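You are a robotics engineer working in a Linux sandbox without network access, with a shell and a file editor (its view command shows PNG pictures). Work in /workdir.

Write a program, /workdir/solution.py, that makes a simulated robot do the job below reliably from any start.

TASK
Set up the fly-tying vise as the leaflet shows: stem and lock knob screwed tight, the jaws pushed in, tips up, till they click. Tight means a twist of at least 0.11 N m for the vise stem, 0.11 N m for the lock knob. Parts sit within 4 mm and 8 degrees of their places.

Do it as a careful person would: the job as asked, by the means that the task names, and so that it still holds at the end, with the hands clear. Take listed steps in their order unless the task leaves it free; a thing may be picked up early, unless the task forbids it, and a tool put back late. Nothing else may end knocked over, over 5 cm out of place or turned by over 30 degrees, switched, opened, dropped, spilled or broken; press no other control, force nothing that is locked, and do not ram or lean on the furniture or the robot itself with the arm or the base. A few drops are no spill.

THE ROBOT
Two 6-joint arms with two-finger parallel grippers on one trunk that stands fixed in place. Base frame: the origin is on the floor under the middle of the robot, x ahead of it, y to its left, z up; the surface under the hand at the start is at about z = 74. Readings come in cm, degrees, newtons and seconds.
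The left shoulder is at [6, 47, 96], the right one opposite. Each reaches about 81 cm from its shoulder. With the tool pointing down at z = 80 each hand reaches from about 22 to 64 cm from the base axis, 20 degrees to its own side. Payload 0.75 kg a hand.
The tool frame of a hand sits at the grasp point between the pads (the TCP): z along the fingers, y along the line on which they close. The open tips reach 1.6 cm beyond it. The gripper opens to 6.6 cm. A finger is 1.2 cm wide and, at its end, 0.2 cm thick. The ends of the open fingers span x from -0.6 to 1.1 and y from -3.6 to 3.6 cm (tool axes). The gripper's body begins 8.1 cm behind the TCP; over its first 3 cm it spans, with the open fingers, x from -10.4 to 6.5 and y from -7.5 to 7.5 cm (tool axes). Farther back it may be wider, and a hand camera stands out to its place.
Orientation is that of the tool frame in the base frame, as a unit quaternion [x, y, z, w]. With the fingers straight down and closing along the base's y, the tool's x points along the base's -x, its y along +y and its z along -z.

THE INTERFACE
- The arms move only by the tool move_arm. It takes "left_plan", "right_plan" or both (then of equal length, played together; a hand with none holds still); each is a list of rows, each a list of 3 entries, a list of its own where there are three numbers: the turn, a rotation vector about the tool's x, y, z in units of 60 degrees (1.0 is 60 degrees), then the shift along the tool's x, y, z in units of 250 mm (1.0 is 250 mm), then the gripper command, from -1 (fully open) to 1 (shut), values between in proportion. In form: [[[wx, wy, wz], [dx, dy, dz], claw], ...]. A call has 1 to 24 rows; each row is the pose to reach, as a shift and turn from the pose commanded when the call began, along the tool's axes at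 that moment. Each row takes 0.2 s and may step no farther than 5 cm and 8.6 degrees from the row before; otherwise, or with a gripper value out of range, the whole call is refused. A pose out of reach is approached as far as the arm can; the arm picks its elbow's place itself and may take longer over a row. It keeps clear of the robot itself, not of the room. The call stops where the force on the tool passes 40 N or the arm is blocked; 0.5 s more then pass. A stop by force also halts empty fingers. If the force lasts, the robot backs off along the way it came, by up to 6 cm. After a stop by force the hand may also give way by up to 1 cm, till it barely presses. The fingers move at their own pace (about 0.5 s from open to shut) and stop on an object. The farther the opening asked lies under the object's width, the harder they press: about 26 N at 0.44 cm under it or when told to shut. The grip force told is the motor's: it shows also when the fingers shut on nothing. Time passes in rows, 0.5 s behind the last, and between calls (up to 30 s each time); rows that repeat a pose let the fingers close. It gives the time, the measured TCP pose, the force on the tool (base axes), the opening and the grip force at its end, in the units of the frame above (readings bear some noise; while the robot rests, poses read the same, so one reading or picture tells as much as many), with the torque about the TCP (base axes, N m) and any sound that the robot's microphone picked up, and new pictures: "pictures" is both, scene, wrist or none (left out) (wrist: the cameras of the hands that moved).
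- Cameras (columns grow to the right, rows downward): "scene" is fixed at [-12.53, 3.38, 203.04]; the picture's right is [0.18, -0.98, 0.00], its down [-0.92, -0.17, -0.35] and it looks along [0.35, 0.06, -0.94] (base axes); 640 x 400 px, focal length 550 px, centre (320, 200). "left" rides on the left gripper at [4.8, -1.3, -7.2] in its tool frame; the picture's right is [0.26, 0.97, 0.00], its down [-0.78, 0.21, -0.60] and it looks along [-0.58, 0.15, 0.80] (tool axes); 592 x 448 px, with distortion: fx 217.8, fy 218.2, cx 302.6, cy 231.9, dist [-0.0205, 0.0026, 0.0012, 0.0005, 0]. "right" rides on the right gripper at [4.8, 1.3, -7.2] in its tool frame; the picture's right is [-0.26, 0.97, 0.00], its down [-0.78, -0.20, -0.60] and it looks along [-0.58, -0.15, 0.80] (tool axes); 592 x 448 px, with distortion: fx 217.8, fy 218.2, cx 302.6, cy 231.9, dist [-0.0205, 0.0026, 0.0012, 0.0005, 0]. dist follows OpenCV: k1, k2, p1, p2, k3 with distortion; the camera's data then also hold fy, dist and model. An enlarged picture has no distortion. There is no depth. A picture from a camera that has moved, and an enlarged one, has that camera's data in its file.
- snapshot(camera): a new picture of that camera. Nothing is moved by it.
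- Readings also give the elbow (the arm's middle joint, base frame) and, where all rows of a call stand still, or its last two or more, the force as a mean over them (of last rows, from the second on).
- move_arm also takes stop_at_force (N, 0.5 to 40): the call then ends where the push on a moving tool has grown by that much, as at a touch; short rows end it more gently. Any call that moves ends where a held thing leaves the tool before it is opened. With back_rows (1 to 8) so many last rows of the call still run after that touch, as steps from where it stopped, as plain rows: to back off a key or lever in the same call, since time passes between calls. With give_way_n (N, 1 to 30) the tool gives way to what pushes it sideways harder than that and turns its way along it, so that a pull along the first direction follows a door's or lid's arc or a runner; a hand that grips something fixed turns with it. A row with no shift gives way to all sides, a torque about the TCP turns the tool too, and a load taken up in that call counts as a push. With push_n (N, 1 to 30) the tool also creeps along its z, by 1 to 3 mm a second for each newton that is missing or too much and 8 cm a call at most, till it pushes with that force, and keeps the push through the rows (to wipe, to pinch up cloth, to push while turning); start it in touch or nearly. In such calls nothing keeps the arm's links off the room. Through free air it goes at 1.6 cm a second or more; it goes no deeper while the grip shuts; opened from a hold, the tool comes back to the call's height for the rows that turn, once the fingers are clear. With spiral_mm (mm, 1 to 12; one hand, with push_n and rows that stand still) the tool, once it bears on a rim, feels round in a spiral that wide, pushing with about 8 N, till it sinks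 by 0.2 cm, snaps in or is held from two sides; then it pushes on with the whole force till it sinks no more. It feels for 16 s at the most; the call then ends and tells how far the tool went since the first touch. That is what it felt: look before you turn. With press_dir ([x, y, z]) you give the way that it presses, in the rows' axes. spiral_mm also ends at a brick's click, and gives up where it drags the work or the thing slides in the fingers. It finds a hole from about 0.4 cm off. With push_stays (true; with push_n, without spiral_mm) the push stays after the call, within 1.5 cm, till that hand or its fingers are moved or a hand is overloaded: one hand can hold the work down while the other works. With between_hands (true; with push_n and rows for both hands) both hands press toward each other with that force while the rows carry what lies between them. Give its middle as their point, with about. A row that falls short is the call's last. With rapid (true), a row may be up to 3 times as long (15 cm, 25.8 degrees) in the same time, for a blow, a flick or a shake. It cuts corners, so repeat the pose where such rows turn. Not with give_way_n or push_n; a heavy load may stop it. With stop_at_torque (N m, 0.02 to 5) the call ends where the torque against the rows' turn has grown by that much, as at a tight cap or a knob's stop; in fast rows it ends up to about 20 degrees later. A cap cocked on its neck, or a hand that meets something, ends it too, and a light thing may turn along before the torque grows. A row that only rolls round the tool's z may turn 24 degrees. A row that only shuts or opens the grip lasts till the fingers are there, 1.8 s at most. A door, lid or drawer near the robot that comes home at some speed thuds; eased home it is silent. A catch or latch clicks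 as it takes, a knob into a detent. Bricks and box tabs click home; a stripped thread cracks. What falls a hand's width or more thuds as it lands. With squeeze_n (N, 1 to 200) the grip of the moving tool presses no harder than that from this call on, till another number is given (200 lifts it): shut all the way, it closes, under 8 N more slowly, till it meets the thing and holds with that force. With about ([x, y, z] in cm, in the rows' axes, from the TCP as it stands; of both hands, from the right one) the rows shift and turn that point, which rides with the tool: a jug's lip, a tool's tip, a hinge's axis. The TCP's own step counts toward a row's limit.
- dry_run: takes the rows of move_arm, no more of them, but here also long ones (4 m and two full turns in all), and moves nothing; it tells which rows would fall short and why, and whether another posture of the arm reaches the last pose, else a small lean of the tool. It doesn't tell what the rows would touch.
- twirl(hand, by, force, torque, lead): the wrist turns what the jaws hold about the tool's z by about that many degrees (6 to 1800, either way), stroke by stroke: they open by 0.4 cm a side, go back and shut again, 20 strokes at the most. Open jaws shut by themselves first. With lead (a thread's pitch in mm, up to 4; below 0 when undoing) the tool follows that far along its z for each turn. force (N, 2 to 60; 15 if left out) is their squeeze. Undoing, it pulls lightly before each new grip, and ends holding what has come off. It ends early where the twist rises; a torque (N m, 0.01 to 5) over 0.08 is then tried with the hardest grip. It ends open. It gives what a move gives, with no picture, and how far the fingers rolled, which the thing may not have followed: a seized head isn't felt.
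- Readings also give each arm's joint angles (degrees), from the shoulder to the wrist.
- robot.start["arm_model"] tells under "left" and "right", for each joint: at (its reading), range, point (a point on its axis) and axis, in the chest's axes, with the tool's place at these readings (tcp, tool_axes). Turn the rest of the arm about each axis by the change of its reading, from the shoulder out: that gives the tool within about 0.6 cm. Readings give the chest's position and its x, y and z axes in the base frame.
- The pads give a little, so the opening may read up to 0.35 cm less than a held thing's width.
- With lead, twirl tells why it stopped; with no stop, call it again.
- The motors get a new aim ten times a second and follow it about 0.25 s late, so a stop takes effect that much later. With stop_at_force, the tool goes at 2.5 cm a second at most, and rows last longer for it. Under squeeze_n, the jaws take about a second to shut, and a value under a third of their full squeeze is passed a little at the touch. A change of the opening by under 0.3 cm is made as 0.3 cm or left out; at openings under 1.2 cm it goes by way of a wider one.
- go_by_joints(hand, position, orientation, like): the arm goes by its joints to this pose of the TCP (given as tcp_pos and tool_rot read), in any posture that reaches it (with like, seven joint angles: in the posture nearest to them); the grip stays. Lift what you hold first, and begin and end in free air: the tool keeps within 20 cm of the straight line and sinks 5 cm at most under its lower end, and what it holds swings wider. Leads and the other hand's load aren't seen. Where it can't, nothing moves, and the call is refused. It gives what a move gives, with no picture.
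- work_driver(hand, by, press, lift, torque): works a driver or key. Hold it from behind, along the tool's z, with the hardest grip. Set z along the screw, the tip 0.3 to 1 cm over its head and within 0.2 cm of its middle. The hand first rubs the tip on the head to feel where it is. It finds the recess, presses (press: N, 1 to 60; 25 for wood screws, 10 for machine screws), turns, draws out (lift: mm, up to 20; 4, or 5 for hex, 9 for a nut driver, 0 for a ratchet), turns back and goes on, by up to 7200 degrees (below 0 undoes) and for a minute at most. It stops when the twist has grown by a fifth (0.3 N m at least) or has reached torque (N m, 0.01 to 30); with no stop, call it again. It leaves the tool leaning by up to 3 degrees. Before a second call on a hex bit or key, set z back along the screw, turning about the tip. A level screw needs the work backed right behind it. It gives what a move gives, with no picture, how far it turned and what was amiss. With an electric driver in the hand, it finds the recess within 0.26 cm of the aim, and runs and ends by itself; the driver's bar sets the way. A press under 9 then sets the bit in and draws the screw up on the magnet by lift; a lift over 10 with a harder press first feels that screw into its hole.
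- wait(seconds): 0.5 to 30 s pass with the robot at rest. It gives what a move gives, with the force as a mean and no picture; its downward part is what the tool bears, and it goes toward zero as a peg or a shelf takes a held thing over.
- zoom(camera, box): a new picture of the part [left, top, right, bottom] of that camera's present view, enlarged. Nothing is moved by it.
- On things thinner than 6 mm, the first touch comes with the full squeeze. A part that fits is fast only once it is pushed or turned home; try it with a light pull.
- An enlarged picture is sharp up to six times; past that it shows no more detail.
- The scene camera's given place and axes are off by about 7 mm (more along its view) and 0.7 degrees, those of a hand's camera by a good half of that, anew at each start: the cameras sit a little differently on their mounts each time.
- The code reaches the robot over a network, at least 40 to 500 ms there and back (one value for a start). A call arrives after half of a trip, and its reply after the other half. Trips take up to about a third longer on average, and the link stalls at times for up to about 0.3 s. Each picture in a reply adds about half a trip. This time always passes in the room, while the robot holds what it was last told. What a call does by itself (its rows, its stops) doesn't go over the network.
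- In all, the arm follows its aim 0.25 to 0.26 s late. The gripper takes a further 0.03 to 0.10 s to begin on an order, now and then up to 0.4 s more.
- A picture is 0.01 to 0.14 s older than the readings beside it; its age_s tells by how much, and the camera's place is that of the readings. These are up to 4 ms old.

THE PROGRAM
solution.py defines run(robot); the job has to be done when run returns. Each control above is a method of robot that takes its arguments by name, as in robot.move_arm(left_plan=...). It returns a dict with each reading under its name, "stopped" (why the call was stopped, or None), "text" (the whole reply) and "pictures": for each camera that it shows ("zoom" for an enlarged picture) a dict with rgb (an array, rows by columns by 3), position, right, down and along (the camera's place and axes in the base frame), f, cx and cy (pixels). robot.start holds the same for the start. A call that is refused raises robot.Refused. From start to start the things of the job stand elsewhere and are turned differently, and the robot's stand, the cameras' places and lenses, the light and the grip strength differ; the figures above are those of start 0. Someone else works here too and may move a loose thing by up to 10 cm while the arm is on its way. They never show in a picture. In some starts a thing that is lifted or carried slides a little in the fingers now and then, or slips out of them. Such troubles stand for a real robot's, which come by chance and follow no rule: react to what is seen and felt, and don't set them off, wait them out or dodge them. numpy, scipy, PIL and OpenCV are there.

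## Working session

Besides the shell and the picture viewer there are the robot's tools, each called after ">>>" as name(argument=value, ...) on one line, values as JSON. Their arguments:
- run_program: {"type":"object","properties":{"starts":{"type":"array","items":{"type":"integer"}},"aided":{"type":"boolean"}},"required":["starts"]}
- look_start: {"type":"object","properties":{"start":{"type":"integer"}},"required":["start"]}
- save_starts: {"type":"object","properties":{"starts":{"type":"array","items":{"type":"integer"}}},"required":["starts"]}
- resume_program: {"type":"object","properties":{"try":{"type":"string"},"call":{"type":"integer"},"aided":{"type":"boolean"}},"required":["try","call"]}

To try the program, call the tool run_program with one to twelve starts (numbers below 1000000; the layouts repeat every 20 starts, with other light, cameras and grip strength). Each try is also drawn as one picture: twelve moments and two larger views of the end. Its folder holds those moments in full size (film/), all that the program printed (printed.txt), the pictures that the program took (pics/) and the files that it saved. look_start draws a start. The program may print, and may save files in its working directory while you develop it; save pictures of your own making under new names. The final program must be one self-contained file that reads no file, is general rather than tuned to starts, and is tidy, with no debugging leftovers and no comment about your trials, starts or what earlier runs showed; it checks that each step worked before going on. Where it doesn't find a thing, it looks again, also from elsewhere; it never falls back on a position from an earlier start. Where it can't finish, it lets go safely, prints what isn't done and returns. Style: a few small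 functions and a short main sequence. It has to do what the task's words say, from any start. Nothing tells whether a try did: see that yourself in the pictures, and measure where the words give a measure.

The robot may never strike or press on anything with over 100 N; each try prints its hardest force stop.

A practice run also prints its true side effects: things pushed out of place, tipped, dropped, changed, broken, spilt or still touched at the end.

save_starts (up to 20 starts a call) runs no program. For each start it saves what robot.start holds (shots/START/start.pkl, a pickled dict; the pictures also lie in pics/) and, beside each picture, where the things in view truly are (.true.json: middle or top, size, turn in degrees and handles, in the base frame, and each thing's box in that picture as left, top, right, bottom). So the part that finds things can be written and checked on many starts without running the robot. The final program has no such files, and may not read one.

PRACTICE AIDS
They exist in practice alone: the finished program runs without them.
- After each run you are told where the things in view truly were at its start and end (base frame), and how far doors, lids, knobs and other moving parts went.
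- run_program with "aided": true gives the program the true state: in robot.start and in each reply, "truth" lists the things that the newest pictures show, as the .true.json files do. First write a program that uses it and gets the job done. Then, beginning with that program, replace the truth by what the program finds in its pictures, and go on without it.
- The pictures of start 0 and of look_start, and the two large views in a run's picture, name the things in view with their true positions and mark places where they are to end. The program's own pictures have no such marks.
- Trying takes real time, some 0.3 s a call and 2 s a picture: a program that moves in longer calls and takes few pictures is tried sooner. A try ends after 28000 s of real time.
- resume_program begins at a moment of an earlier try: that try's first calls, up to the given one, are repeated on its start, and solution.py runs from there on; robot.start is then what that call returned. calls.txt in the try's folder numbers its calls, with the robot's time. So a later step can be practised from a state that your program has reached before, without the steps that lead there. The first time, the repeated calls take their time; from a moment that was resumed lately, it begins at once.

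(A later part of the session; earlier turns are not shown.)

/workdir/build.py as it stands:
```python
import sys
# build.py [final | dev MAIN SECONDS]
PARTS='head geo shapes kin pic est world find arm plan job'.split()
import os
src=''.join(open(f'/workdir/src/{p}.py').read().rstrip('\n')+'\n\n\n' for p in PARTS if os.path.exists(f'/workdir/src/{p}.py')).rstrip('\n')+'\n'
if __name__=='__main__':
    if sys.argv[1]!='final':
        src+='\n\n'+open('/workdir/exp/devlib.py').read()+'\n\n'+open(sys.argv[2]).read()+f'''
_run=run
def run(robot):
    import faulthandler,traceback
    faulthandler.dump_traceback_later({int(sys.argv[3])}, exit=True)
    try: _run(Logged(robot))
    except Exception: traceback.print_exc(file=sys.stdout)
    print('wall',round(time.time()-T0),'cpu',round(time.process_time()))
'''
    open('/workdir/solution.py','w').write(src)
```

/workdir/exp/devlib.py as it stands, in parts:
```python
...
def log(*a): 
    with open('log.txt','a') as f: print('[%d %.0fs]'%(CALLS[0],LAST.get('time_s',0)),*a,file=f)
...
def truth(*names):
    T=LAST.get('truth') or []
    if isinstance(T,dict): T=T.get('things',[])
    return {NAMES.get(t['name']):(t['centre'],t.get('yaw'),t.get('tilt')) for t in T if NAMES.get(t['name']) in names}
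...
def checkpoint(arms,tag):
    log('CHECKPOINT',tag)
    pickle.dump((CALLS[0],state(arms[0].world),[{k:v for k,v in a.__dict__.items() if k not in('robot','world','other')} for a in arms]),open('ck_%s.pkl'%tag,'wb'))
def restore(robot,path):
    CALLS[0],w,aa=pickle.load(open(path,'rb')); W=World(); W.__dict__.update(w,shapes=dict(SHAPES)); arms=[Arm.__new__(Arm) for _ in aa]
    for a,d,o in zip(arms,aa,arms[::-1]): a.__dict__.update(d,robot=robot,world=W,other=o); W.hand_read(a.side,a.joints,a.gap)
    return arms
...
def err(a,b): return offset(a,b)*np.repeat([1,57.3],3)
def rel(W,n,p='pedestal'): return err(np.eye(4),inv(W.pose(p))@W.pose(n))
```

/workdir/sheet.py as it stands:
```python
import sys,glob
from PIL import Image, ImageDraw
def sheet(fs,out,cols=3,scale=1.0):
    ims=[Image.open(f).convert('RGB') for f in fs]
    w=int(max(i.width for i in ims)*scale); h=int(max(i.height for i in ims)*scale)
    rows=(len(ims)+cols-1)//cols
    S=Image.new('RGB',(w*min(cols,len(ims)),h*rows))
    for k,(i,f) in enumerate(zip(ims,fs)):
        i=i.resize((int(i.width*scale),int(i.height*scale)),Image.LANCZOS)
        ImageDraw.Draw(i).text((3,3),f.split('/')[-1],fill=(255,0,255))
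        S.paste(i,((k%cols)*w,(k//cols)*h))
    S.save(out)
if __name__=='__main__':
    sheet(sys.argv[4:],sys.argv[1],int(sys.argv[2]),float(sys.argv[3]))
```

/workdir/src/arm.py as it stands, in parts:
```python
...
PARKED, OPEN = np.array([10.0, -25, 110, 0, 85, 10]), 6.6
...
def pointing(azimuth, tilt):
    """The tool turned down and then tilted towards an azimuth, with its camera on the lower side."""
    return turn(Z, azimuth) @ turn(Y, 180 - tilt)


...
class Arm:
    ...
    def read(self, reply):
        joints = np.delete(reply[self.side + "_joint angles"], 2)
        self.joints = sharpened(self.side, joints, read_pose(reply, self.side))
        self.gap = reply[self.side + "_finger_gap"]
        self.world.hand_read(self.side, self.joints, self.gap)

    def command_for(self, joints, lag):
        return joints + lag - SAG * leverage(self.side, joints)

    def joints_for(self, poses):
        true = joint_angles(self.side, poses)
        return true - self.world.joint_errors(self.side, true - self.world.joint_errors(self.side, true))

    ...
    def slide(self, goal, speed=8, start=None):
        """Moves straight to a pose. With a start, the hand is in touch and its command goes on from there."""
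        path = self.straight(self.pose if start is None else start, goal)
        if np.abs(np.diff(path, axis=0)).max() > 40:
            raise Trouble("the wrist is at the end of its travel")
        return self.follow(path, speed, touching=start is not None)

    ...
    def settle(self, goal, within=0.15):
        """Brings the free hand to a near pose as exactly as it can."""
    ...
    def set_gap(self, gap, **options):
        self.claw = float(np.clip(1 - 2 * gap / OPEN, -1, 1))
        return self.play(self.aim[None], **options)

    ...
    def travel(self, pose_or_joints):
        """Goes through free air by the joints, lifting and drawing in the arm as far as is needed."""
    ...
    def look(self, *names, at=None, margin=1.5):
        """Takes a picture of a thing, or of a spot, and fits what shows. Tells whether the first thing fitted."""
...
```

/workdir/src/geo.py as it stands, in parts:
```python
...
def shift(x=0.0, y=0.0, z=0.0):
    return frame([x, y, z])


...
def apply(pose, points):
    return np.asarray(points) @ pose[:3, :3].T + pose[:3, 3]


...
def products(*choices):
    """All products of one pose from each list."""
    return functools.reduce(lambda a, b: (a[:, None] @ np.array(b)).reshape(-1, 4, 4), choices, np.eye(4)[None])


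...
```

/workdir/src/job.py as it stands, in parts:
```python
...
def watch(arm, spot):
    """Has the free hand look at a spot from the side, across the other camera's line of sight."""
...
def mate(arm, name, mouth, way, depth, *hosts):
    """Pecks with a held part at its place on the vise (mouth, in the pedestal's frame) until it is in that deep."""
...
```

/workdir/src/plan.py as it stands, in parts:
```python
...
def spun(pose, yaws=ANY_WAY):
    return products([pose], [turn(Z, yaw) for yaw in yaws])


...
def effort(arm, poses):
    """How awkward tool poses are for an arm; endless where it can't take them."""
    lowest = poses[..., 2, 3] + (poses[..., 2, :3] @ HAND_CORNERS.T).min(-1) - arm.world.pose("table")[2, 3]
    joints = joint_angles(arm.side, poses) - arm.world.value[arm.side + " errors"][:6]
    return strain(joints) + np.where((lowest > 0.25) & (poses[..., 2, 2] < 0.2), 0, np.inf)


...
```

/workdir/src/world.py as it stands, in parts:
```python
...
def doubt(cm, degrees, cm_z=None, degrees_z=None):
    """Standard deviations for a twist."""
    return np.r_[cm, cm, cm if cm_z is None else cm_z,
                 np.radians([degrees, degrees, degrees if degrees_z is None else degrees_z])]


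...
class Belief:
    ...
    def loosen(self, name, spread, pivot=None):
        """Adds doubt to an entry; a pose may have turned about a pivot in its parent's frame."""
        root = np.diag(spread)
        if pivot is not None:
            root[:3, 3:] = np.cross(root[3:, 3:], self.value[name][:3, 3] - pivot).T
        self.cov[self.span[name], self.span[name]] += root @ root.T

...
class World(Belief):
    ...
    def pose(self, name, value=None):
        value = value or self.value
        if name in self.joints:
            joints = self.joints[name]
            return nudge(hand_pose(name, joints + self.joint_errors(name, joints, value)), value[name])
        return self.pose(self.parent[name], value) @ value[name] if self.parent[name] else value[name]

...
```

>>> run_program(starts=[6,10], aided=true)

```text
start 6: the program ran to its end; ended at 181 s after 113 calls; force stops 0; side effects: none; picture: runs/015_start6/film.png
truly, at the start (base frame, cm): vise pedestal middle [37.7, 10.6, 75.4], turned -14.0 degrees; clippings dish middle [38.5, 37.8, 75.8], turned -104.0 degrees; spacer sleeve middle [42.3, -7.4, 78.0], turned 61.0 degrees; bobbin cradle middle [32.3, 37.6, 77.2], turned -104.0 degrees; rotary head middle [35.9, -11.3, 75.9], turned 75.0 degrees; vise stem middle [43.0, -19.5, 83.8], turned -90.0 degrees; lock knob middle [36.6, -21.1, 75.5], turned 7.0 degrees; vise jaws middle [44.0, 34.0, 77.2], turned 67.0 degrees; vise stem board middle [39.0, -14.5, 75.0], turned -90.0 degrees; leaflet middle [63.3, 4.3, 87.3], turned -90.0 degrees; vise jaws board middle [38.3, 36.0, 74.9], turned -104.0 degrees
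truly, at the end (base frame, cm): vise pedestal middle [37.9, 9.4, 75.4], turned -22.0 degrees; clippings dish middle [38.5, 37.8, 75.8], turned -104.0 degrees; spacer sleeve middle [42.3, -7.5, 78.0], turned 60.0 degrees; bobbin cradle middle [32.3, 37.6, 77.2], turned -104.0 degrees; rotary head middle [35.8, -11.4, 75.9], turned 85.0 degrees; vise stem middle [41.6, 7.8, 85.1], turned -134.0 degrees; lock knob middle [36.5, -21.1, 75.5], turned 7.0 degrees; vise jaws middle [44.0, 34.0, 77.2], turned 67.0 degrees; vise jaws board middle [38.3, 36.0, 74.9], turned -104.0 degrees; vise stem board middle [38.9, -14.5, 75.0], turned -90.0 degrees; leaflet middle [63.3, 4.3, 87.3], turned -90.0 degrees
wall 264 cpu 53

start 10: the program ran to its end; ended at 165 s after 96 calls; force stops 0; side effects: none; picture: runs/015_start10/film.png
truly, at the start (base frame, cm): vise pedestal middle [49.7, 12.7, 75.4], turned -14.0 degrees; clippings dish middle [36.4, 36.1, 75.8], turned -108.0 degrees; spacer sleeve middle [50.8, -3.7, 78.0], turned -38.0 degrees; bobbin cradle middle [36.9, 27.5, 76.9], turned 0.0 degrees; rotary head middle [40.9, -6.3, 75.9], turned 74.0 degrees; vise stem middle [48.0, -14.5, 83.8], turned -90.0 degrees; lock knob middle [36.4, -15.4, 75.5], turned -55.0 degrees; vise jaws middle [42.9, 35.3, 77.2], turned 56.0 degrees; vise stem board middle [44.0, -9.5, 75.0], turned -90.0 degrees; vise jaws board middle [36.9, 36.3, 74.9], turned -94.0 degrees; leaflet middle [70.3, 13.4, 87.3], turned -92.0 degrees
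truly, at the end (base frame, cm): vise pedestal middle [50.0, 11.3, 75.4], turned -25.0 degrees; clippings dish middle [36.4, 36.1, 75.8], turned -108.0 degrees; spacer sleeve middle [50.8, -3.7, 78.0], turned -37.0 degrees; bobbin cradle middle [36.9, 27.5, 76.9], turned 0.0 degrees; rotary head middle [40.9, -6.3, 75.9], turned 84.0 degrees; vise stem middle [53.6, 9.6, 85.1], turned -21.0 degrees; lock knob middle [36.4, -15.4, 75.5], turned -55.0 degrees; vise jaws middle [42.9, 35.3, 77.2], turned 56.0 degrees; vise jaws board middle [36.9, 36.3, 74.9], turned -94.0 degrees; vise stem board middle [44.0, -9.5, 75.0], turned -90.0 degrees; leaflet middle [70.3, 13.4, 87.3], turned -92.0 degrees
wall 239 cpu 47
```

```bash
cd /workdir; for s in 6 10; do cut -c1-200 runs/015_start$s/log.txt; done
```

```text
[18 18s] CHECKPOINT survey
[18 18s] plan 1.2193676185344022 [-0.04  0.16  6.61] 34.00000000000001
[21 43s] look right stem stem 0.28 0.27 |pedestal 0.27 |stem board 0.34 |jaws board 0.14 |head 0.31 |jaws 0.64 |dish 0.15 |cradle 0.14 |sleeve 0.11 |knob 0.09 moved [-0.27  0.04 -0.26 -0.29  0.   -0.4
[23 46s] look right stem stem 0.20 0.19 |pedestal 0.28 |stem board 0.42 |jaws board 0.15 |head 0.41 |jaws 0.74 |cradle 0.13 |sleeve 0.64 |knob -0.05 moved [-0.03 -0.14 -0.05  0.12 -0.03  0.04]
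[27 51s] look right stem stem 0.14 0.17 |stem board 0.19 |head 0.28 |knob -0.11 moved [-0.08 -0.02 -0.01  0.11 -0.27  0.08]
[27 51s] gap 1.1 in hand [ 0.07 -0.02 -0.12  0.11 -0.17  0.08] {'stem': ([42.8, -19.6, 86.5], -89.0, 0)}
[29 59s] watch True
[30 59s] look right stem stem 0.21 0.20 |pedestal -0.05 |jaws board 0.35 |jaws 0.50 |dish 0.18 |cradle 0.17 moved [ 0.03  0.01 -0.02  0.02  0.22  0.2 ]
[31 59s] look left stem stem 0.25 0.24 |stem board 0.16 |head 0.43 |sleeve -0.13 |knob 0.20 moved [-0.34 -0.31  0.25  0.27  0.02  0.1 ]
[31 59s] CHECKPOINT hover
[33 62s] look left stem stem 0.33 0.33 0.33 |pedestal 0.11 moved [-0.   -0.16 -0.06 -0.01 -0.01  0.16]
[34 62s] look right stem stem 0.18 0.22 |pedestal 0.15 0.00 moved [ 0.01 -0.01  0.    0.1  -0.09  0.25]
[36 68s] look left stem stem 0.29 0.31 |pedestal 0.19 0.20 moved [-0.11 -0.    0.17 -0.24 -0.29  0.39]
[37 68s] look right stem stem 0.20 0.21 |pedestal 0.13 0.04 moved [ 0.01 -0.03 -0.   -0.   -0.08  0.  ]
[37 68s] peck stem [ 0.    0.01 -0.51] trim [0. 0. 0.] [-5.5, -7.2, 9.6]
[37 68s] DONE 8.900000000000006 [  0.     0.01   2.29   0.21  -0.45 149.07] {'pedestal': ([37.7, 10.6, 75.4], -14.0, 0), 'stem': ([41.6, 9.6, 85.1], -135.0, 0)}
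[39 71s] look left stem stem 0.36 0.32 0.33 |pedestal 0.22 0.16 moved [-0.08  0.08  0.05 -0.34  0.33  0.45]
[40 71s] look right stem stem 0.26 0.21 |pedestal 0.01 moved [-0.07 -0.02  0.01  0.04 -0.24  0.09]
[43 78s] look left stem stem 0.33 0.35 0.28 |pedestal 0.10 moved [ 0.03 -0.12 -0.09 -0.05  0.2   0.21]
[44 78s] look right stem stem 0.22 0.21 |pedestal 0.04 moved [-0.   -0.01 -0.   -0.05 -0.05  0.09]
[44 78s] peck stem [ 0.04 -0.31 -0.01] trim [0. 0. 0.] [-2.1, -2.7, 3.5]
[46 82s] look left stem stem 0.28 0.27 |pedestal -0.00 moved [ 0.04  0.01 -0.29 -0.1   0.97  0.  ]
[47 82s] look right stem stem 0.30 0.23 |pedestal 0.09 moved [-0.13 -0.02  0.15  0.38 -1.25  0.22]
[52 93s] look left stem stem 0.29 0.31 |pedestal 0.20 0.12 moved [-0.11 -0.23  0.08  0.18 -0.82  0.16]
[53 93s] look right stem stem 0.22 0.22 |pedestal 0.07 moved [ 0.04 -0.01 -0.07 -0.    0.12  0.01]
[53 93s] peck stem [ 0.03  0.02 -0.49] trim [-0.02  0.18  0.  ] [0.1, -0.3, 2.8]
[53 93s] DONE 25.700000000000003 [  0.03   0.02   2.31   0.41   0.27 151.11] {'pedestal': ([37.8, 10.2, 75.4], -16.0, 0), 'stem': ([41.6, 9.0, 85.1], -135.0, 0)}
[55 97s] look left stem stem 0.27 0.27 |pedestal 0.24 0.22 moved [-0.18  0.01  0.03  0.06  0.09  0.26]
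[56 97s] look right stem stem 0.29 0.22 |pedestal 0.08 moved [-0.11  0.07  0.13 -0.48 -0.87  0.76]
[58 102s] look left stem stem 0.29 0.26 |pedestal 0.14 0.08 moved [ 0.28 -0.06  0.27  0.43  0.04  0.11]
[59 102s] look right stem stem 0.29 0.23 |pedestal 0.05 moved [ 0.1  -0.02  0.14  0.4  -0.73  0.01]
[59 102s] peck stem [-0.03 -0.42 -0.06] trim [0. 0. 0.] [-1.7, -2.3, -0.9]
[61 106s] look left stem stem 0.20 0.19 |pedestal 0.05 moved [-0.16 -0.14 -0.13  0.67  0.69 -0.62]
[62 106s] look right stem stem 0.24 0.22 |pedestal 0.04 moved [ 0.    0.01 -0.    0.17  0.01 -0.04]
[66 113s] look left stem stem 0.62 0.32 |pedestal 0.12 moved [-0.29 -0.45  0.77  2.44 -5.95 -3.23]
[67 113s] look right stem stem 0.23 0.20 |pedestal -0.01 moved [-0.23  0.01  0.04  0.04 -0.03 -0.03]
[67 113s] peck stem [0.42 0.18 0.01] trim [0.02 0.25 0.  ] [-1.5, -0.4, 6.9]
[69 116s] look left stem stem 0.28 0.30 |pedestal 0.18 0.14 moved [-0.08 -0.12  0.07  0.24 -0.02  0.1 ]
[70 116s] look right stem stem 0.20 0.20 |pedestal 0.05 moved [ 0.03 -0.   -0.02  0.12  0.14  0.1 ]
[73 124s] look left stem stem 0.31 0.30 |pedestal 0.20 0.16 moved [ 0.01 -0.12  0.1   0.19 -0.41 -0.2 ]
[74 124s] look right stem stem 0.21 0.23 |pedestal 0.05 moved [ 0.04 -0.02 -0.03  0.12  0.13 -0.02]
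[74 124s] peck stem [ 0.03  0.01 -0.48] trim [-0.23  0.15  0.  ] [-3.0, -3.1, 9.0]
[74 124s] DONE 30.299999999999997 [  0.03   0.01   2.32  -0.08   0.11 150.69] {'pedestal': ([37.8, 9.8, 75.4], -19.0, 0), 'stem': ([41.6, 8.6, 85.1], -133.0, 0)}
[76 127s] look left stem stem 0.31 0.30 |pedestal 0.33 0.17 moved [-0.05  0.05  0.04 -0.06  0.17  0.31]
[77 127s] look right stem stem 0.23 0.20 |pedestal 0.05 moved [-0.06 -0.02  0.03  0.08 -0.09  0.03]
[79 132s] look left stem stem 0.33 0.33 0.28 |pedestal 0.13 0.11 moved [ 0.09 -0.08 -0.05 -0.02  0.11 -0.08]
[80 132s] look right stem stem 0.24 0.20 |pedestal 0.04 moved [-0.02 -0.02  0.02 -0.08 -0.15 -0.21]
[80 132s] peck stem [ 0.28 -0.13  0.01] trim [0. 0. 0.] [-1.7, -2.3, -0.7]
[82 136s] look left stem stem 0.25 0.22 |pedestal 0.02 moved [-0.01 -0.04 -0.28  0.33  0.46 -0.22]
[83 136s] look right stem stem 0.22 0.22 |pedestal 0.07 moved [ 0.    0.   -0.    0.13 -0.17 -0.03]
[87 143s] look left stem stem 0.30 0.31 |pedestal 0.24 0.20 moved [ 0.04 -0.1   0.19  0.09 -0.27 -0.14]
[88 143s] look right stem stem 0.20 0.21 |pedestal 0.03 moved [ 0.04  0.   -0.01  0.    0.23 -0.1 ]
[88 143s] peck stem [ 0.04  0.02 -0.48] trim [-0.17  0.08  0.  ] [-5.9, -7.8, 9.8]
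[88 143s] DONE 19.499999999999986 [  0.04   0.02   2.32  -0.06  -0.12 153.4 ] {'pedestal': ([37.8, 9.6, 75.4], -21.0, 0), 'stem': ([41.6, 8.2, 85.1], -134.0, 0)}
[90 146s] look left stem stem 0.31 0.32 |pedestal 0.35 0.23 moved [-0.07  0.01 -0.01 -0.13  0.33  0.35]
[91 146s] look right stem stem 0.25 0.22 |pedestal -0.03 moved [-0.08 -0.    0.03 -0.06 -0.2  -0.05]
[93 152s] look left stem stem 0.34 0.33 0.32 |pedestal 0.21 0.19 moved [ 0.11 -0.05 -0.08  0.12  0.14 -0.03]
[94 152s] look right stem stem 0.22 0.21 |pedestal -0.01 moved [-0.01 -0.01  0.02 -0.15 -0.2  -0.07]
[94 152s] peck stem [ 0.21 -0.36  0.01] trim [0. 0. 0.] [-1.3, -0.6, 1.3]
[96 155s] look left stem stem 0.26 0.30 |pedestal 0.12 0.13 moved [-0.06 -0.02 -0.14  0.24  0.07 -0.16]
[97 155s] look right stem stem 0.22 0.22 |pedestal 0.05 moved [ 0.01 -0.   -0.01  0.1  -0.17 -0.  ]
[101 165s] look left stem stem 0.58 0.35 0.35 |pedestal 0.22 0.18 moved [-0.29 -0.37  0.75  2.11 -6.18 -2.34]
[102 165s] look right stem stem 0.24 0.24 |pedestal 0.01 moved [-0.14 -0.01 -0.01  0.07  0.27 -0.25]
[102 165s] peck stem [0.03 0.46 0.  ] trim [-0.13  0.22  0.  ] [-1.5, -2.5, 6.5]
[104 168s] look left stem stem 0.33 0.33 0.27 |pedestal 0.20 0.20 moved [-0.01 -0.1  -0.11  0.17 -0.07 -0.21]
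[105 168s] look right stem stem 0.20 0.19 |pedestal 0.03 moved [ 0.02 -0.   -0.02 -0.02  0.15 -0.02]
[107 174s] look left stem stem 0.29 0.34 0.33 |pedestal 0.21 0.24 moved [ 0.02 -0.11  0.04  0.12 -0.52 -0.18]
[108 174s] look right stem stem 0.19 0.21 |pedestal 0.04 moved [ 0.03 -0.02 -0.02 -0.05  0.11 -0.17]
[108 174s] peck stem [ 0.03  0.02 -0.49] trim [-0.14 -0.06  0.  ] [-2.0, -2.0, 1.7]
[108 174s] DONE 30.700000000000017 [  0.03   0.02   2.31  -0.     0.03 155.53] {'pedestal': ([37.9, 9.4, 75.4], -22.0, 0), 'stem': ([41.6, 7.8, 85.1], -134.0, 0)}
[108 174s] CHECKPOINT in
[112 180s] look right stem stem 0.22 0.22 |pedestal -0.05 |jaws board 0.33 |jaws 0.46 |dish 0.21 |cradle 0.14 moved [-0.09  0.03  0.21 -1.74  0.25 -2.15]
[113 180s] look left stem stem 0.38 0.34 0.34 |pedestal 0.11 |stem board 0.28 |head 0.34 |sleeve 0.62 |knob 0.20 moved [-0.07 -0.05 -0.17 -0.15 -0.78 -0.54]
[113 180s] [ -0.    -0.01   2.31   0.35  -1.08 159.15] {'pedestal': ([37.9, 9.4, 75.4], -22.0, 0), 'stem': ([41.6, 7.8, 85.1], -134.0, 0)}
[113 180s] CHECKPOINT free
[19 21s] CHECKPOINT survey
[19 21s] plan 2.487859623471687 [-0.63  0.17  9.15] 58.00000000000001
[22 48s] look right stem stem 0.23 0.23 |stem board 0.20 |sleeve 0.08 moved [-0.19  0.38 -0.08 -0.23 -0.01  0.5 ]
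[24 50s] look right stem stem 0.21 0.23 |stem board 0.21 |sleeve 0.10 moved [-0.08  0.01 -0.01 -0.3  -0.07 -0.13]
[28 54s] look right stem stem 0.18 0.17 |stem board 0.41 |sleeve 0.22 moved [-0.11 -0.02  0.05  0.37 -0.47  0.03]
[28 54s] gap 1.12 in hand [-0.06 -0.02 -0.08  0.15 -0.45 -0.11] {'stem': ([48.0, -14.5, 86.3], -90.0, 1)}
[30 64s] watch True
[31 64s] look right stem stem 0.29 0.22 |pedestal -0.33 |jaws board 0.43 |jaws 0.42 |dish 0.29 moved [ 0.05 -0.01  0.1   0.32 -0.33  0.09]
[32 64s] look left stem stem 0.22 0.21 |stem board -0.07 |sleeve -0.00 moved [-0.03 -0.38 -0.22  0.42 -0.07 -0.74]
[32 64s] CHECKPOINT hover
[34 67s] look left stem stem 0.29 0.30 |pedestal 0.10 moved [ 0.11 -0.22  0.19  0.34 -0.23 -0.19]
[35 67s] look right stem stem 0.21 0.21 |pedestal 0.16 0.01 moved [-0.02  0.   -0.07  0.48 -0.2   0.27]
[37 72s] look left stem stem 0.31 0.36 0.35 |pedestal 0.12 0.11 moved [-0.1  -0.23  0.16  0.4  -0.47 -0.68]
[38 72s] look right stem stem 0.25 0.20 |pedestal 0.14 0.01 moved [ 0.06  0.05 -0.1   0.37  0.06  0.43]
[38 72s] peck stem [ 0.05  0.18 -0.07] trim [0. 0. 0.] [-3.3, -3.3, 3.9]
[40 76s] look left stem stem 0.31 0.35 0.35 |pedestal 0.04 moved [ 0.09  0.02  0.06  0.31 -0.28 -0.1 ]
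[41 76s] look right stem stem 0.24 0.18 |pedestal 0.01 moved [ 0.12 -0.02  0.03  0.77 -0.23  0.24]
[46 88s] look left stem stem 0.26 0.41 0.39 |pedestal 0.09 moved [-0.07 -0.24 -0.04  0.33 -0.28 -0.43]
[47 88s] look right stem stem 0.19 0.20 |pedestal 0.01 moved [ 0.03 -0.   -0.03  0.38  0.07  0.3 ]
[47 88s] peck stem [ 0.02  0.02 -0.5 ] trim [-0.03 -0.11  0.  ] [-1.9, -2.5, -0.2]
[47 88s] DONE 24.39999999999999 [  0.02   0.02   2.3    0.25  -0.1  -92.24] {'pedestal': ([49.8, 12.7, 75.4], -14.0, 0), 'stem': ([53.6, 11.7, 85.1], -15.0, 0)}
[49 92s] look left stem stem 0.36 0.38 0.39 |pedestal 0.24 0.14 moved [ 0.03 -0.02  0.09 -0.08 -0.11  0.08]
[50 92s] look right stem stem 0.24 0.20 |pedestal -0.09 moved [-0.07 -0.01  0.06  0.32 -0.23  0.27]
[55 103s] look left stem stem 0.36 0.36 0.40 |pedestal 0.14 0.13 moved [-0.09 -0.21  0.09  0.37 -0.58 -0.28]
[56 103s] look right stem stem 0.21 0.19 |pedestal 0.04 moved [ 0.05  0.   -0.04  0.09  0.01  0.08]
[56 103s] peck stem [ 0.02  0.01 -0.5 ] trim [0. 0. 0.] [-5.1, -6.2, 5.0]
[56 103s] DONE 14.700000000000003 [  0.02   0.01   2.3    0.02  -0.01 -90.3 ] {'pedestal': ([49.8, 12.4, 75.4], -17.0, 0), 'stem': ([53.6, 11.3, 85.1], -16.0, 0)}
[58 107s] look left stem stem 0.32 0.25 |pedestal 0.31 0.19 moved [ 0.03  0.04 -0.14 -0.28  0.14  0.28]
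[59 107s] look right stem stem 0.23 0.20 |pedestal -0.02 moved [-0.03  0.   -0.02  0.34 -0.23  0.38]
[61 112s] look left stem stem 0.34 0.30 |pedestal 0.15 0.16 moved [ 0.02 -0.02  0.08  0.1   0.16  0.06]
[62 112s] look right stem stem 0.21 0.20 |pedestal -0.03 moved [-0.03  0.02  0.01  0.24 -0.02  0.24]
[62 112s] peck stem [ 0.    0.01 -0.31] trim [0. 0. 0.] [0.1, -1.8, -0.2]
[64 116s] look left stem stem 0.47 0.37 0.35 |pedestal 0.33 0.26 moved [-0.47  0.1  -0.6  -0.41  1.01  0.84]
[65 116s] look right stem stem 0.33 0.26 |pedestal 0.02 moved [ 0.44 -0.06  0.24  0.29 -0.95 -0.25]
[69 125s] look left stem stem 0.38 0.32 0.34 |pedestal 0.19 0.21 moved [-0.02 -0.03  0.31  0.63 -1.16 -0.33]
[70 125s] look right stem stem 0.18 0.21 |pedestal -0.02 moved [-0.17  0.03  0.15  0.07 -0.5   0.32]
[70 125s] peck stem [ 0.01  0.04 -0.51] trim [-0. -0.  0.] [-5.5, -7.2, 7.9]
[70 125s] DONE 21.799999999999997 [  0.01   0.04   2.29   0.43   0.4  -87.21] {'pedestal': ([49.9, 11.8, 75.4], -21.0, 0), 'stem': ([53.6, 10.4, 85.1], -19.0, 0)}
[72 128s] look left stem stem 0.35 0.34 0.39 |pedestal 0.58 0.29 moved [-0.01  0.06  0.06 -0.48  0.4   0.3 ]
[73 128s] look right stem stem 0.28 0.23 |pedestal -0.08 moved [-0.11 -0.01  0.09  0.29 -0.32  0.27]
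[76 136s] look left stem stem 0.31 0.35 0.22 |pedestal 0.20 0.20 moved [ 0.07 -0.16 -0.11  0.33 -0.59 -0.85]
[77 136s] look right stem stem 0.19 0.23 |pedestal -0.07 moved [ 0.06 -0.08 -0.06  0.82 -0.17  0.5 ]
[77 136s] peck stem [ 0.02  0.04 -0.5 ] trim [0. 0. 0.] [-0.4, 0.6, 1.8]
[77 136s] DONE 11.099999999999994 [  0.02   0.04   2.3    0.26   0.27 -85.69] {'pedestal': ([50.0, 11.5, 75.4], -23.0, 0), 'stem': ([53.6, 9.9, 85.1], -21.0, 0)}
[79 139s] look left stem stem 0.31 0.34 0.34 |pedestal 0.34 0.24 moved [ 0.05 -0.   -0.01 -0.53  0.21 -0.01]
[80 139s] look right stem stem 0.24 0.22 |pedestal -0.09 moved [-0.07 -0.02  0.07  0.06 -0.26  0.01]
[82 144s] look left stem stem 0.29 0.29 |pedestal 0.17 0.21 moved [ 0.06 -0.03 -0.11 -0.11  0.28 -0.17]
[83 144s] look right stem stem 0.20 0.22 |pedestal -0.08 moved [-0.    0.    0.    0.22 -0.02  0.06]
[83 144s] peck stem [-0.03 -0.15  0.63] trim [0. 0. 0.] [-1.8, -1.5, -1.1]
[85 148s] look left stem stem 0.27 0.25 |pedestal 0.17 0.15 moved [ 0.05 -0.08 -0.12 -0.22  0.31 -0.34]
[86 148s] look right stem stem 0.24 0.23 |pedestal -0.07 moved [-0.   -0.   -0.01  0.28 -0.03  0.07]
[90 157s] look left stem stem 0.32 0.36 0.35 |pedestal 0.24 0.29 moved [-0.01 -0.06  0.1   0.21 -0.43 -0.26]
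[91 157s] look right stem stem 0.20 0.20 |pedestal -0.04 moved [ 0.04 -0.02 -0.02  0.2   0.09 -0.01]
[91 157s] peck stem [ 0.02  0.   -0.49] trim [0.02 0.09 0.  ] [0.5, 1.3, 2.2]
[91 157s] DONE 21.0 [  0.02   0.     2.31  -0.12  -0.02 -83.51] {'pedestal': ([50.0, 11.3, 75.4], -25.0, 0), 'stem': ([53.6, 9.6, 85.1], -21.0, 0)}
[91 157s] CHECKPOINT in
[95 164s] look right stem stem 0.22 0.22 |pedestal -0.04 |jaws board 0.30 |jaws 0.41 |dish 0.33 |cradle 0.20 moved [-0.27 -0.04  0.29  0.43 -1.17  0.23]
[96 164s] look left stem stem 0.29 0.25 |pedestal 0.25 0.19 |stem board 0.30 |head 0.38 |sleeve -0.01 |knob 0.18 moved [ 0.04 -0.02 -0.38  1.29 -0.89 -0.16]
[96 164s] [ -0.    -0.06   2.29  -0.07  -0.02 -84.56] {'pedestal': ([50.0, 11.3, 75.4], -25.0, 0), 'stem': ([53.6, 9.6, 85.1], -21.0, 0)}
[96 164s] CHECKPOINT free
```

```bash
cd /workdir
cat > exp/tw1.py <<'E'
def run(robot):
    arms=restore(robot,'/workdir/runs/015_start6/ck_free.pkl'); L,R=arms; W=L.world
    L.travel(PARKED)
    opts=products([shift(z=13)],spun(np.eye(4)),[pointing(0,0)])
    c=effort(L,W.pose('stem')@opts)+effort(L,W.pose('stem')@opts@shift(z=-8)); g=opts[np.argmin(c)]; log(c.min(),L.joints_for(W.pose('stem')@g))
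    log('watch',watch(R,apply(W.pose('stem'),[0,0,10])))
    L.set_gap(3); L.travel(W.pose('stem')@g@shift(z=-9))
    L.look('stem','pedestal'); L.slide(W.pose('stem')@g@shift(z=-6)); L.look('stem','pedestal'); R.look('stem'); log(rel(W,'stem'))
    L.slide(W.pose('stem')@g); L.look('stem','pedestal'); R.look('stem'); L.settle(W.pose('stem')@g); L.look('stem','pedestal'); log('hand',err(W.pose('stem')@g,L.pose),rel(W,'stem'))
    checkpoint(arms,'twirl')
    for k in range(6):
        r=robot.twirl(hand='left',by=360,force=15,torque=0.15,lead=1.25); L.read(r); L.aim=L.command_for(L.joints,0); L.lag*=0
        log(L.joints,L.gap,r['left_wrist_torque'],r['left_contact_force'])
        W.loosen('stem',doubt(0.05,1,0.15,30)); W.loosen('pedestal',doubt(0.2,0,0,3))
        R.look('stem','pedestal'); L.look('stem','pedestal'); log(rel(W,'stem'),'hand',err(W.pose('stem')@g,L.pose),truth('stem','pedestal'))
E
python3 build.py dev exp/tw1.py 400
```

```text
(no output)
```

>>> resume_program(try="runs/015_start6", call=113, aided=true)

```text
start 6: the program ran to its end; ended at 427 s after 32 calls; force stops 0; side effects: none; picture: runs/016_start6/film.png
truly, at the start (base frame, cm): vise pedestal middle [37.7, 10.6, 75.4], turned -14.0 degrees; clippings dish middle [38.5, 37.8, 75.8], turned -104.0 degrees; spacer sleeve middle [42.3, -7.4, 78.0], turned 61.0 degrees; bobbin cradle middle [32.3, 37.6, 77.2], turned -104.0 degrees; rotary head middle [35.9, -11.3, 75.9], turned 75.0 degrees; vise stem middle [43.0, -19.5, 83.8], turned -90.0 degrees; lock knob middle [36.6, -21.1, 75.5], turned 7.0 degrees; vise jaws middle [44.0, 34.0, 77.2], turned 67.0 degrees; vise stem board middle [39.0, -14.5, 75.0], turned -90.0 degrees; leaflet middle [63.3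, 4.3, 87.3], turned -90.0 degrees; vise jaws board middle [38.3, 36.0, 74.9], turned -104.0 degrees
truly, at the end (base frame, cm): vise pedestal middle [37.9, 9.4, 75.4], turned -21.0 degrees; clippings dish middle [38.5, 37.8, 75.8], turned -104.0 degrees; spacer sleeve middle [42.3, -7.5, 78.0], turned 60.0 degrees; bobbin cradle middle [32.3, 37.6, 77.2], turned -104.0 degrees; rotary head middle [35.8, -11.4, 75.9], turned 85.0 degrees; vise stem middle [41.7, 8.0, 84.6], turned -160.0 degrees; lock knob middle [36.5, -21.1, 75.5], turned 7.0 degrees; vise jaws middle [44.0, 34.0, 77.2], turned 67.0 degrees; leaflet middle [63.3, 4.3, 87.3], turned -90.0 degrees; vise stem board middle [38.9, -14.5, 75.0], turned -90.0 degrees; vise jaws board middle [38.3, 36.0, 74.9], turned -104.0 degrees
wall 344 cpu 12
```

```bash
cd /workdir; cut -c1-420 $(ls -d runs/016*)/log.txt
```

```text
[114 185s] 0.45194582158035657 [47.64 39.   63.12 -1.31 78.3  -0.68]
[115 189s] watch True
[118 193s] look left stem stem 0.26 0.23 |pedestal -0.09 moved [-0.14 -0.12 -0.03 -0.61  0.25  0.69]
[120 195s] look left stem stem 0.21 0.18 |pedestal -0.10 |stem board 0.38 moved [ 0.09  0.   -0.02 -0.09  0.11 -0.03]
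[121 195s] look right stem stem 0.24 0.24 |pedestal 0.05 |jaws board 0.20 |jaws 0.29 moved [-0.55 -0.02  0.42  0.21 -0.59  0.13]
[121 195s] [ -0.01  -0.01   2.3    0.11  -0.52 158.76]
[123 198s] look left stem stem 0.24 0.24 |pedestal -0.07 |stem board 0.25 |head 0.22 moved [ 0.03  0.01 -0.06 -0.05 -0.06  0.15]
[124 198s] look right stem stem 0.20 0.20 |pedestal 0.03 |jaws board 0.20 |jaws 0.30 moved [-0.07  0.01  0.    0.04 -0.07  0.06]
[127 205s] look left stem stem 0.21 0.21 |pedestal -0.05 |stem board 0.34 |head 0.25 moved [-0.   -0.06 -0.03  0.04  0.04  0.13]
[127 205s] hand [ 0.01 -0.07  0.02 -0.14 -0.33 -0.17] [ -0.01  -0.01   2.3    0.14  -0.43 158.53]
[127 205s] CHECKPOINT twirl
[128 247s]    ! twirl None ['fingers rolled: 360.0', 'strokes: 4']
[128 247s] [47.72 39.86 64.75 -1.19 75.24 -0.11] 5.98 [0.0, 0.03, 0.04] [-1.2, 1.6, -0.6]
[129 247s] look right stem stem 0.22 0.21 |pedestal 0.08 |jaws board 0.15 |jaws 0.31 moved [-0.3  -0.04  0.11 -4.82 -0.14 -1.41]
[130 247s] look left stem stem 0.26 0.22 |pedestal -0.09 |stem board 0.25 |head 0.18 moved [ 0.02 -0.05 -0.02 -0.1  -0.15 -0.19]
[130 247s] [ -0.    -0.     2.19   0.19  -0.24 164.  ] hand [ 0.06  0.   -1.51 -1.13  0.02 -4.23] {'pedestal': ([37.9, 9.4, 75.4], -22.0, 0), 'stem': ([41.6, 7.8, 85.0], -129.0, 0)}
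[131 296s]    ! twirl None ['fingers rolled: 360.0', 'strokes: 7']
[131 296s] [47.68 40.61 64.62 -1.   75.15  0.32] 2.02 [-0.04, -0.02, 0.03] [-1.8, 1.6, 0.2]
[132 296s] look right stem stem 0.19 0.21 |pedestal 0.03 |jaws board 0.19 |jaws 0.30 moved [ 0.05 -0.02  0.06  3.14  0.11  1.36]
[133 296s] look left stem stem 0.43 0.43 0.30 |pedestal -0.07 |stem board 0.28 |head 0.21 moved [  0.06  -0.1    0.06  -0.03  -0.01 -21.28]
[133 296s] [   0.01    0.02    1.99    0.34    0.27 -178.02] hand [ -0.04   0.04  -1.92  -1.09  -0.01 -21.68] {'pedestal': ([37.9, 9.4, 75.4], -22.0, 0), 'stem': ([41.6, 7.8, 84.9], 165.0, 0)}
[134 325s]    ! twirl None ['fingers rolled: 360.0', 'strokes: 4']
[134 325s] [47.77 40.81 64.61 -1.3  74.84  1.93] 1.94 [-0.02, 0.02, 0.02] [-1.1, 1.4, -0.7]
[135 325s] look right stem stem 0.21 0.19 |pedestal -0.01 |jaws board 0.20 moved [ 0.03  0.02  0.02 16.55  0.03  6.11]
[136 325s] look left stem stem 0.47 0.43 0.44 |pedestal -0.06 |stem board 0.22 |head 0.18 moved [ 0.02 -0.06 -0.1  -0.35 -0.25  0.17]
[136 325s] [  0.02   0.02   2.03   0.46  -0.01 164.2 ] hand [ 0.13 -0.03 -2.17 -0.69  0.49 -2.5 ] {'pedestal': ([37.9, 9.4, 75.4], -22.0, 0), 'stem': ([41.6, 7.9, 84.7], 171.0, 0)}
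[137 368s]    ! twirl the twist at the wrist rose to the torque asked for ['fingers rolled: 335.0', 'strokes: 5', 'stopped: the twist at the wrist rose to the torque asked for']
[137 368s] [47.54 41.55 65.77 -0.98 73.37 28.32] 3.91 [0.02, 0.06, -0.05] [-0.7, 0.4, -1.0]
[138 368s] look right stem stem 0.21 0.24 |pedestal 0.03 |jaws board 0.07 |jaws 0.33 moved [ 0.15  0.05  0.26 25.72  0.78  9.93]
[139 368s] look left stem stem 0.23 0.21 |pedestal 0.03 |stem board 0.39 |jaws board 0.18 |sleeve -0.18 moved [-0.05  0.02  0.09 -0.68 -0.51  4.01]
[139 368s] [ -0.02  -0.01   1.76   0.23  -0.18 131.98] hand [-0.11  0.03 -3.09 -0.28  1.4  55.71] {'pedestal': ([37.9, 9.4, 75.4], -21.0, 0), 'stem': ([41.7, 8.0, 84.6], -159.0, 0)}
[140 397s]    ! twirl the twist at the wrist rose to the torque asked for ['fingers rolled: 212.0', 'strokes: 4', 'stopped: the twist at the wrist rose to the torque asked for']
[140 397s] [47.63 41.56 65.53 -1.39 73.53 -3.19] 2.02 [-0.03, -0.02, -0.01] [1.8, -0.5, -0.1]
[141 397s] look right stem stem 0.36 0.26 |pedestal 0.09 |jaws board 0.22 moved [-0.01  0.04 -0.06 21.41 -0.21  8.76]
[142 397s] look left stem stem 0.30 0.29 |pedestal -0.01 |stem board 0.22 |head 0.08 moved [-0.01  0.   -0.02  0.44  0.09 -5.71]
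[142 397s] [  0.03   0.01   1.78  -0.24  -0.2  114.51] hand [-0.06  0.06 -3.07 -0.39  0.22 41.43] {'pedestal': ([37.9, 9.4, 75.4], -21.0, 0), 'stem': ([41.7, 8.0, 84.6], -160.0, 0)}
[143 426s]    ! twirl the twist at the wrist rose to the torque asked for ['fingers rolled: 295.0', 'strokes: 4', 'stopped: the twist at the wrist rose to the torque asked for']
[143 426s] [  47.94   41.72   64.56   -1.18   75.08 -117.09] 2.02 [-0.04, 0.03, -0.01] [-0.5, 1.5, 0.0]
[144 426s] look right stem stem 0.21 0.21 |pedestal 0.04 |jaws board 0.23 |jaws 0.34 moved [ -0.03  -0.01   0.05 -16.7    0.18  -6.64]
[145 426s] look left stem stem 0.22 0.23 |pedestal -0.05 |stem board 0.25 |sleeve -0.20 moved [ 0.02 -0.09  0.01  0.59  0.29  1.06]
[145 426s] [ -0.05  -0.06   1.76   0.15   0.18 131.47] hand [ -0.35  -0.17  -2.71  -0.69   0.22 -89.71] {'pedestal': ([37.9, 9.4, 75.4], -21.0, 0), 'stem': ([41.7, 8.0, 84.6], -160.0, 0)}
```

```bash
cd /workdir; ls -t v | head -70 | tr '\n' ' '; ls runs/002* runs/003*/pics | head -60; cat shots/0/pics/000_scene.true.json | head -c 2500
```

```text
j2.png j1.png a.png p_37_07.png f_37_07.png p_37_06.png f_37_06.png p_37_05.png f_37_05.png p_37_04.png f_37_04.png p_37_03.png f_37_03.png p_37_02.png f_37_02.png p_37_01.png f_37_01.png p_25_07.png f_25_07.png p_37_00.png f_37_00.png p_25_06.png f_25_06.png p_25_05.png f_25_05.png p_25_04.png f_25_04.png p_25_03.png f_25_03.png p_25_02.png f_25_02.png p_25_01.png f_25_01.png p_25_00.png f_25_00.png p_36_07.png f_36_07.png p_36_06.png f_36_06.png p_36_05.png f_36_05.png p_36_04.png f_36_04.png p_36_03.png f_36_03.png p_36_02.png f_36_02.png p_36_01.png f_36_01.png p_36_00.png f_36_00.png p_24_07.png f_24_07.png p_24_06.png f_24_06.png p_24_05.png f_24_05.png p_24_04.png f_24_04.png p_24_03.png f_24_03.png p_24_02.png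 f_24_02.png p_24_01.png f_24_01.png p_24_00.png f_24_00.png p_34_07.png f_34_07.png p_34_06.png runs/002_start6:
calls.txt
film
film.png
pics
printed.txt
solution.py

runs/003_start6/pics:
000_left.json
000_left.png
000_right.json
000_right.png
000_scene.json
000_scene.png
003_zoom.json
003_zoom.png
006_zoom.json
006_zoom.png
008_zoom.json
008_zoom.png
011_zoom.json
011_zoom.png
012_zoom.json
012_zoom.png
016_zoom.json
016_zoom.png
018_zoom.json
018_zoom.png
022_zoom.json
022_zoom.png
024_zoom.json
024_zoom.png
028_zoom.json
028_zoom.png
030_zoom.json
030_zoom.png
034_zoom.json
034_zoom.png
036_zoom.json
036_zoom.png
041_zoom.json
041_zoom.png
043_zoom.json
043_zoom.png
046_zoom.json
046_zoom.png
048_zoom.json
048_zoom.png
052_zoom.json
052_zoom.png
053_zoom.json
053_zoom.png
054_zoom.json
054_zoom.png
055_zoom.json
055_zoom.png
056_zoom.json
056_zoom.png
{"time_s": 0.0, "things": [{"name": "vise pedestal", "centre": [41.8, 15.5, 75.4], "size": [15.0, 11.0, 2.8], "yaw": 6.0, "tilt": 0, "foot_top_z": [74.0, 76.8], "box": [282, 143, 332, 202]}, {"name": "clippings dish", "centre": [31.7, 41.0, 75.8], "size": [9.7, 6.4, 2.0], "yaw": -59.0, "tilt": 0, "foot_top_z": [74.8, 76.8], "box": [177, 179, 217, 205]}, {"name": "spacer sleeve", "centre": [45.4, 0.1, 74.9], "size": [1.8, 1.8, 6.5], "yaw": 92.0, "tilt": 90, "foot_top_z": [73.6, 76.1], "box": [365, 157, 375, 183]}, {"name": "bobbin cradle", "centre": [43.2, 32.5, 76.5], "size": [14.3, 2.3, 4.8], "yaw": -161.0, "tilt": 8, "foot_top_z": [73.1, 79.9], "box": [239, 130, 249, 182]}, {"name": "rotary head", "centre": [30.9, -1.3, 75.9], "size": [2.2, 5.1, 7.9], "yaw": 76.0, "tilt": 90, "foot_top_z": [74.8, 77.0], "box": [349, 216, 385, 236]}, {"name": "vise stem", "centre": [38.0, -9.5, 83.8], "size": [2.2, 2.2, 17.6], "yaw":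 -90.0, "tilt": 0, "foot_top_z": [75.0, 92.6], "box": [401, 175, 418, 207]}, {"name": "lock knob", "centre": [37.4, -19.4, 74.7], "size": [2.4, 2.4, 1.5], "yaw": 163.0, "tilt": 0, "foot_top_z": [74.0, 75.5], "box": [439, 208, 450, 218]}, {"name": "vise jaws", "centre": [38.3, 42.2, 77.2], "size": [2.8, 1.6, 9.2], "yaw": 98.0, "tilt": 90, "foot_top_z": [75.8, 78.6], "box": [179, 155, 217, 168]}, {"name": "leaflet", "centre": [62.1, 16.3, 87.3], "size": [42.0, 19.3, 26.5], "yaw": -88.0, "tilt": 0, "foot_top_z": [74.0, 100.5], "box": [232, 9, 418, 146]}, {"name": "vise stem board", "centre": [34.0, -4.5, 75.0], "size": [18.0, 16.0, 2.0], "yaw": -90.0, "tilt": 0, "foot_top_z": [74.0, 76.0], "box": [340, 180, 422, 254]}, {"name": "vise jaws board", "centre": [32.8, 39.6, 74.9], "size": [21.0, 19.0, 1.8], "yaw": -59.0, "tilt": 0, "foot_top_z": [74.0, 75.8], "box": [160, 143, 257, 235]}]}
```

```bash
cd /workdir; ls v | grep -v '^[pf]_' | tr '\n' ' '; ls runs/002_start6/pics; python3 sheet.py v/a.png 5 0.6 runs/002_start6/pics/*zoom.png | tail -1
```

```text
a.png b.png c.png cal11.pkl cal6.pkl col.pkl d1.png d3.png d50.png dims.json dims_a.json j1.png j2.png layouts.png o_003_start6_00.png o_003_start6_01.png o_003_start6_02.png o_003_start6_03.png o_003_start6_04.png o_003_start6_05.png o_003_start6_06.png o_003_start6_07.png o_003_start6_08.png o_003_start6_09.png o_003_start6_10.png o_003_start6_11.png o_003_start6_12.png o_003_start6_13.png o_003_start6_14.png o_003_start6_15.png o_003_start6_16.png o_003_start6_17.png o_003_start6_19.png o_003_start6_20.png o_003_start6_21.png o_005_start11_06.png o_005_start11_08.png o_005_start11_10.png o_005_start11_12.png o_005_start11_14.png o_005_start11_16.png o_005_start11_18.png o_005_start11_20.png o_005_start11_22.png o_005_start11_24.png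 o_005_start11_26.png o_005_start11_28.png o_005_start11_30.png o_005_start11_32.png o_005_start11_34.png o_005_start12_06.png o_005_start12_08.png o_005_start12_10.png o_005_start12_12.png o_005_start12_14.png o_005_start12_16.png o_005_start12_18.png o_005_start12_20.png o_005_start12_22.png o_005_start12_24.png o_005_start12_26.png o_005_start12_28.png sc0.png sc1.png sc2.png sc3.png 000_left.json
000_left.png
000_right.json
000_right.png
000_scene.json
000_scene.png
001_zoom.json
001_zoom.png
002_zoom.json
002_zoom.png
003_zoom.json
003_zoom.png
004_zoom.json
004_zoom.png
005_zoom.json
005_zoom.png
006_zoom.json
006_zoom.png
007_zoom.json
007_zoom.png
```

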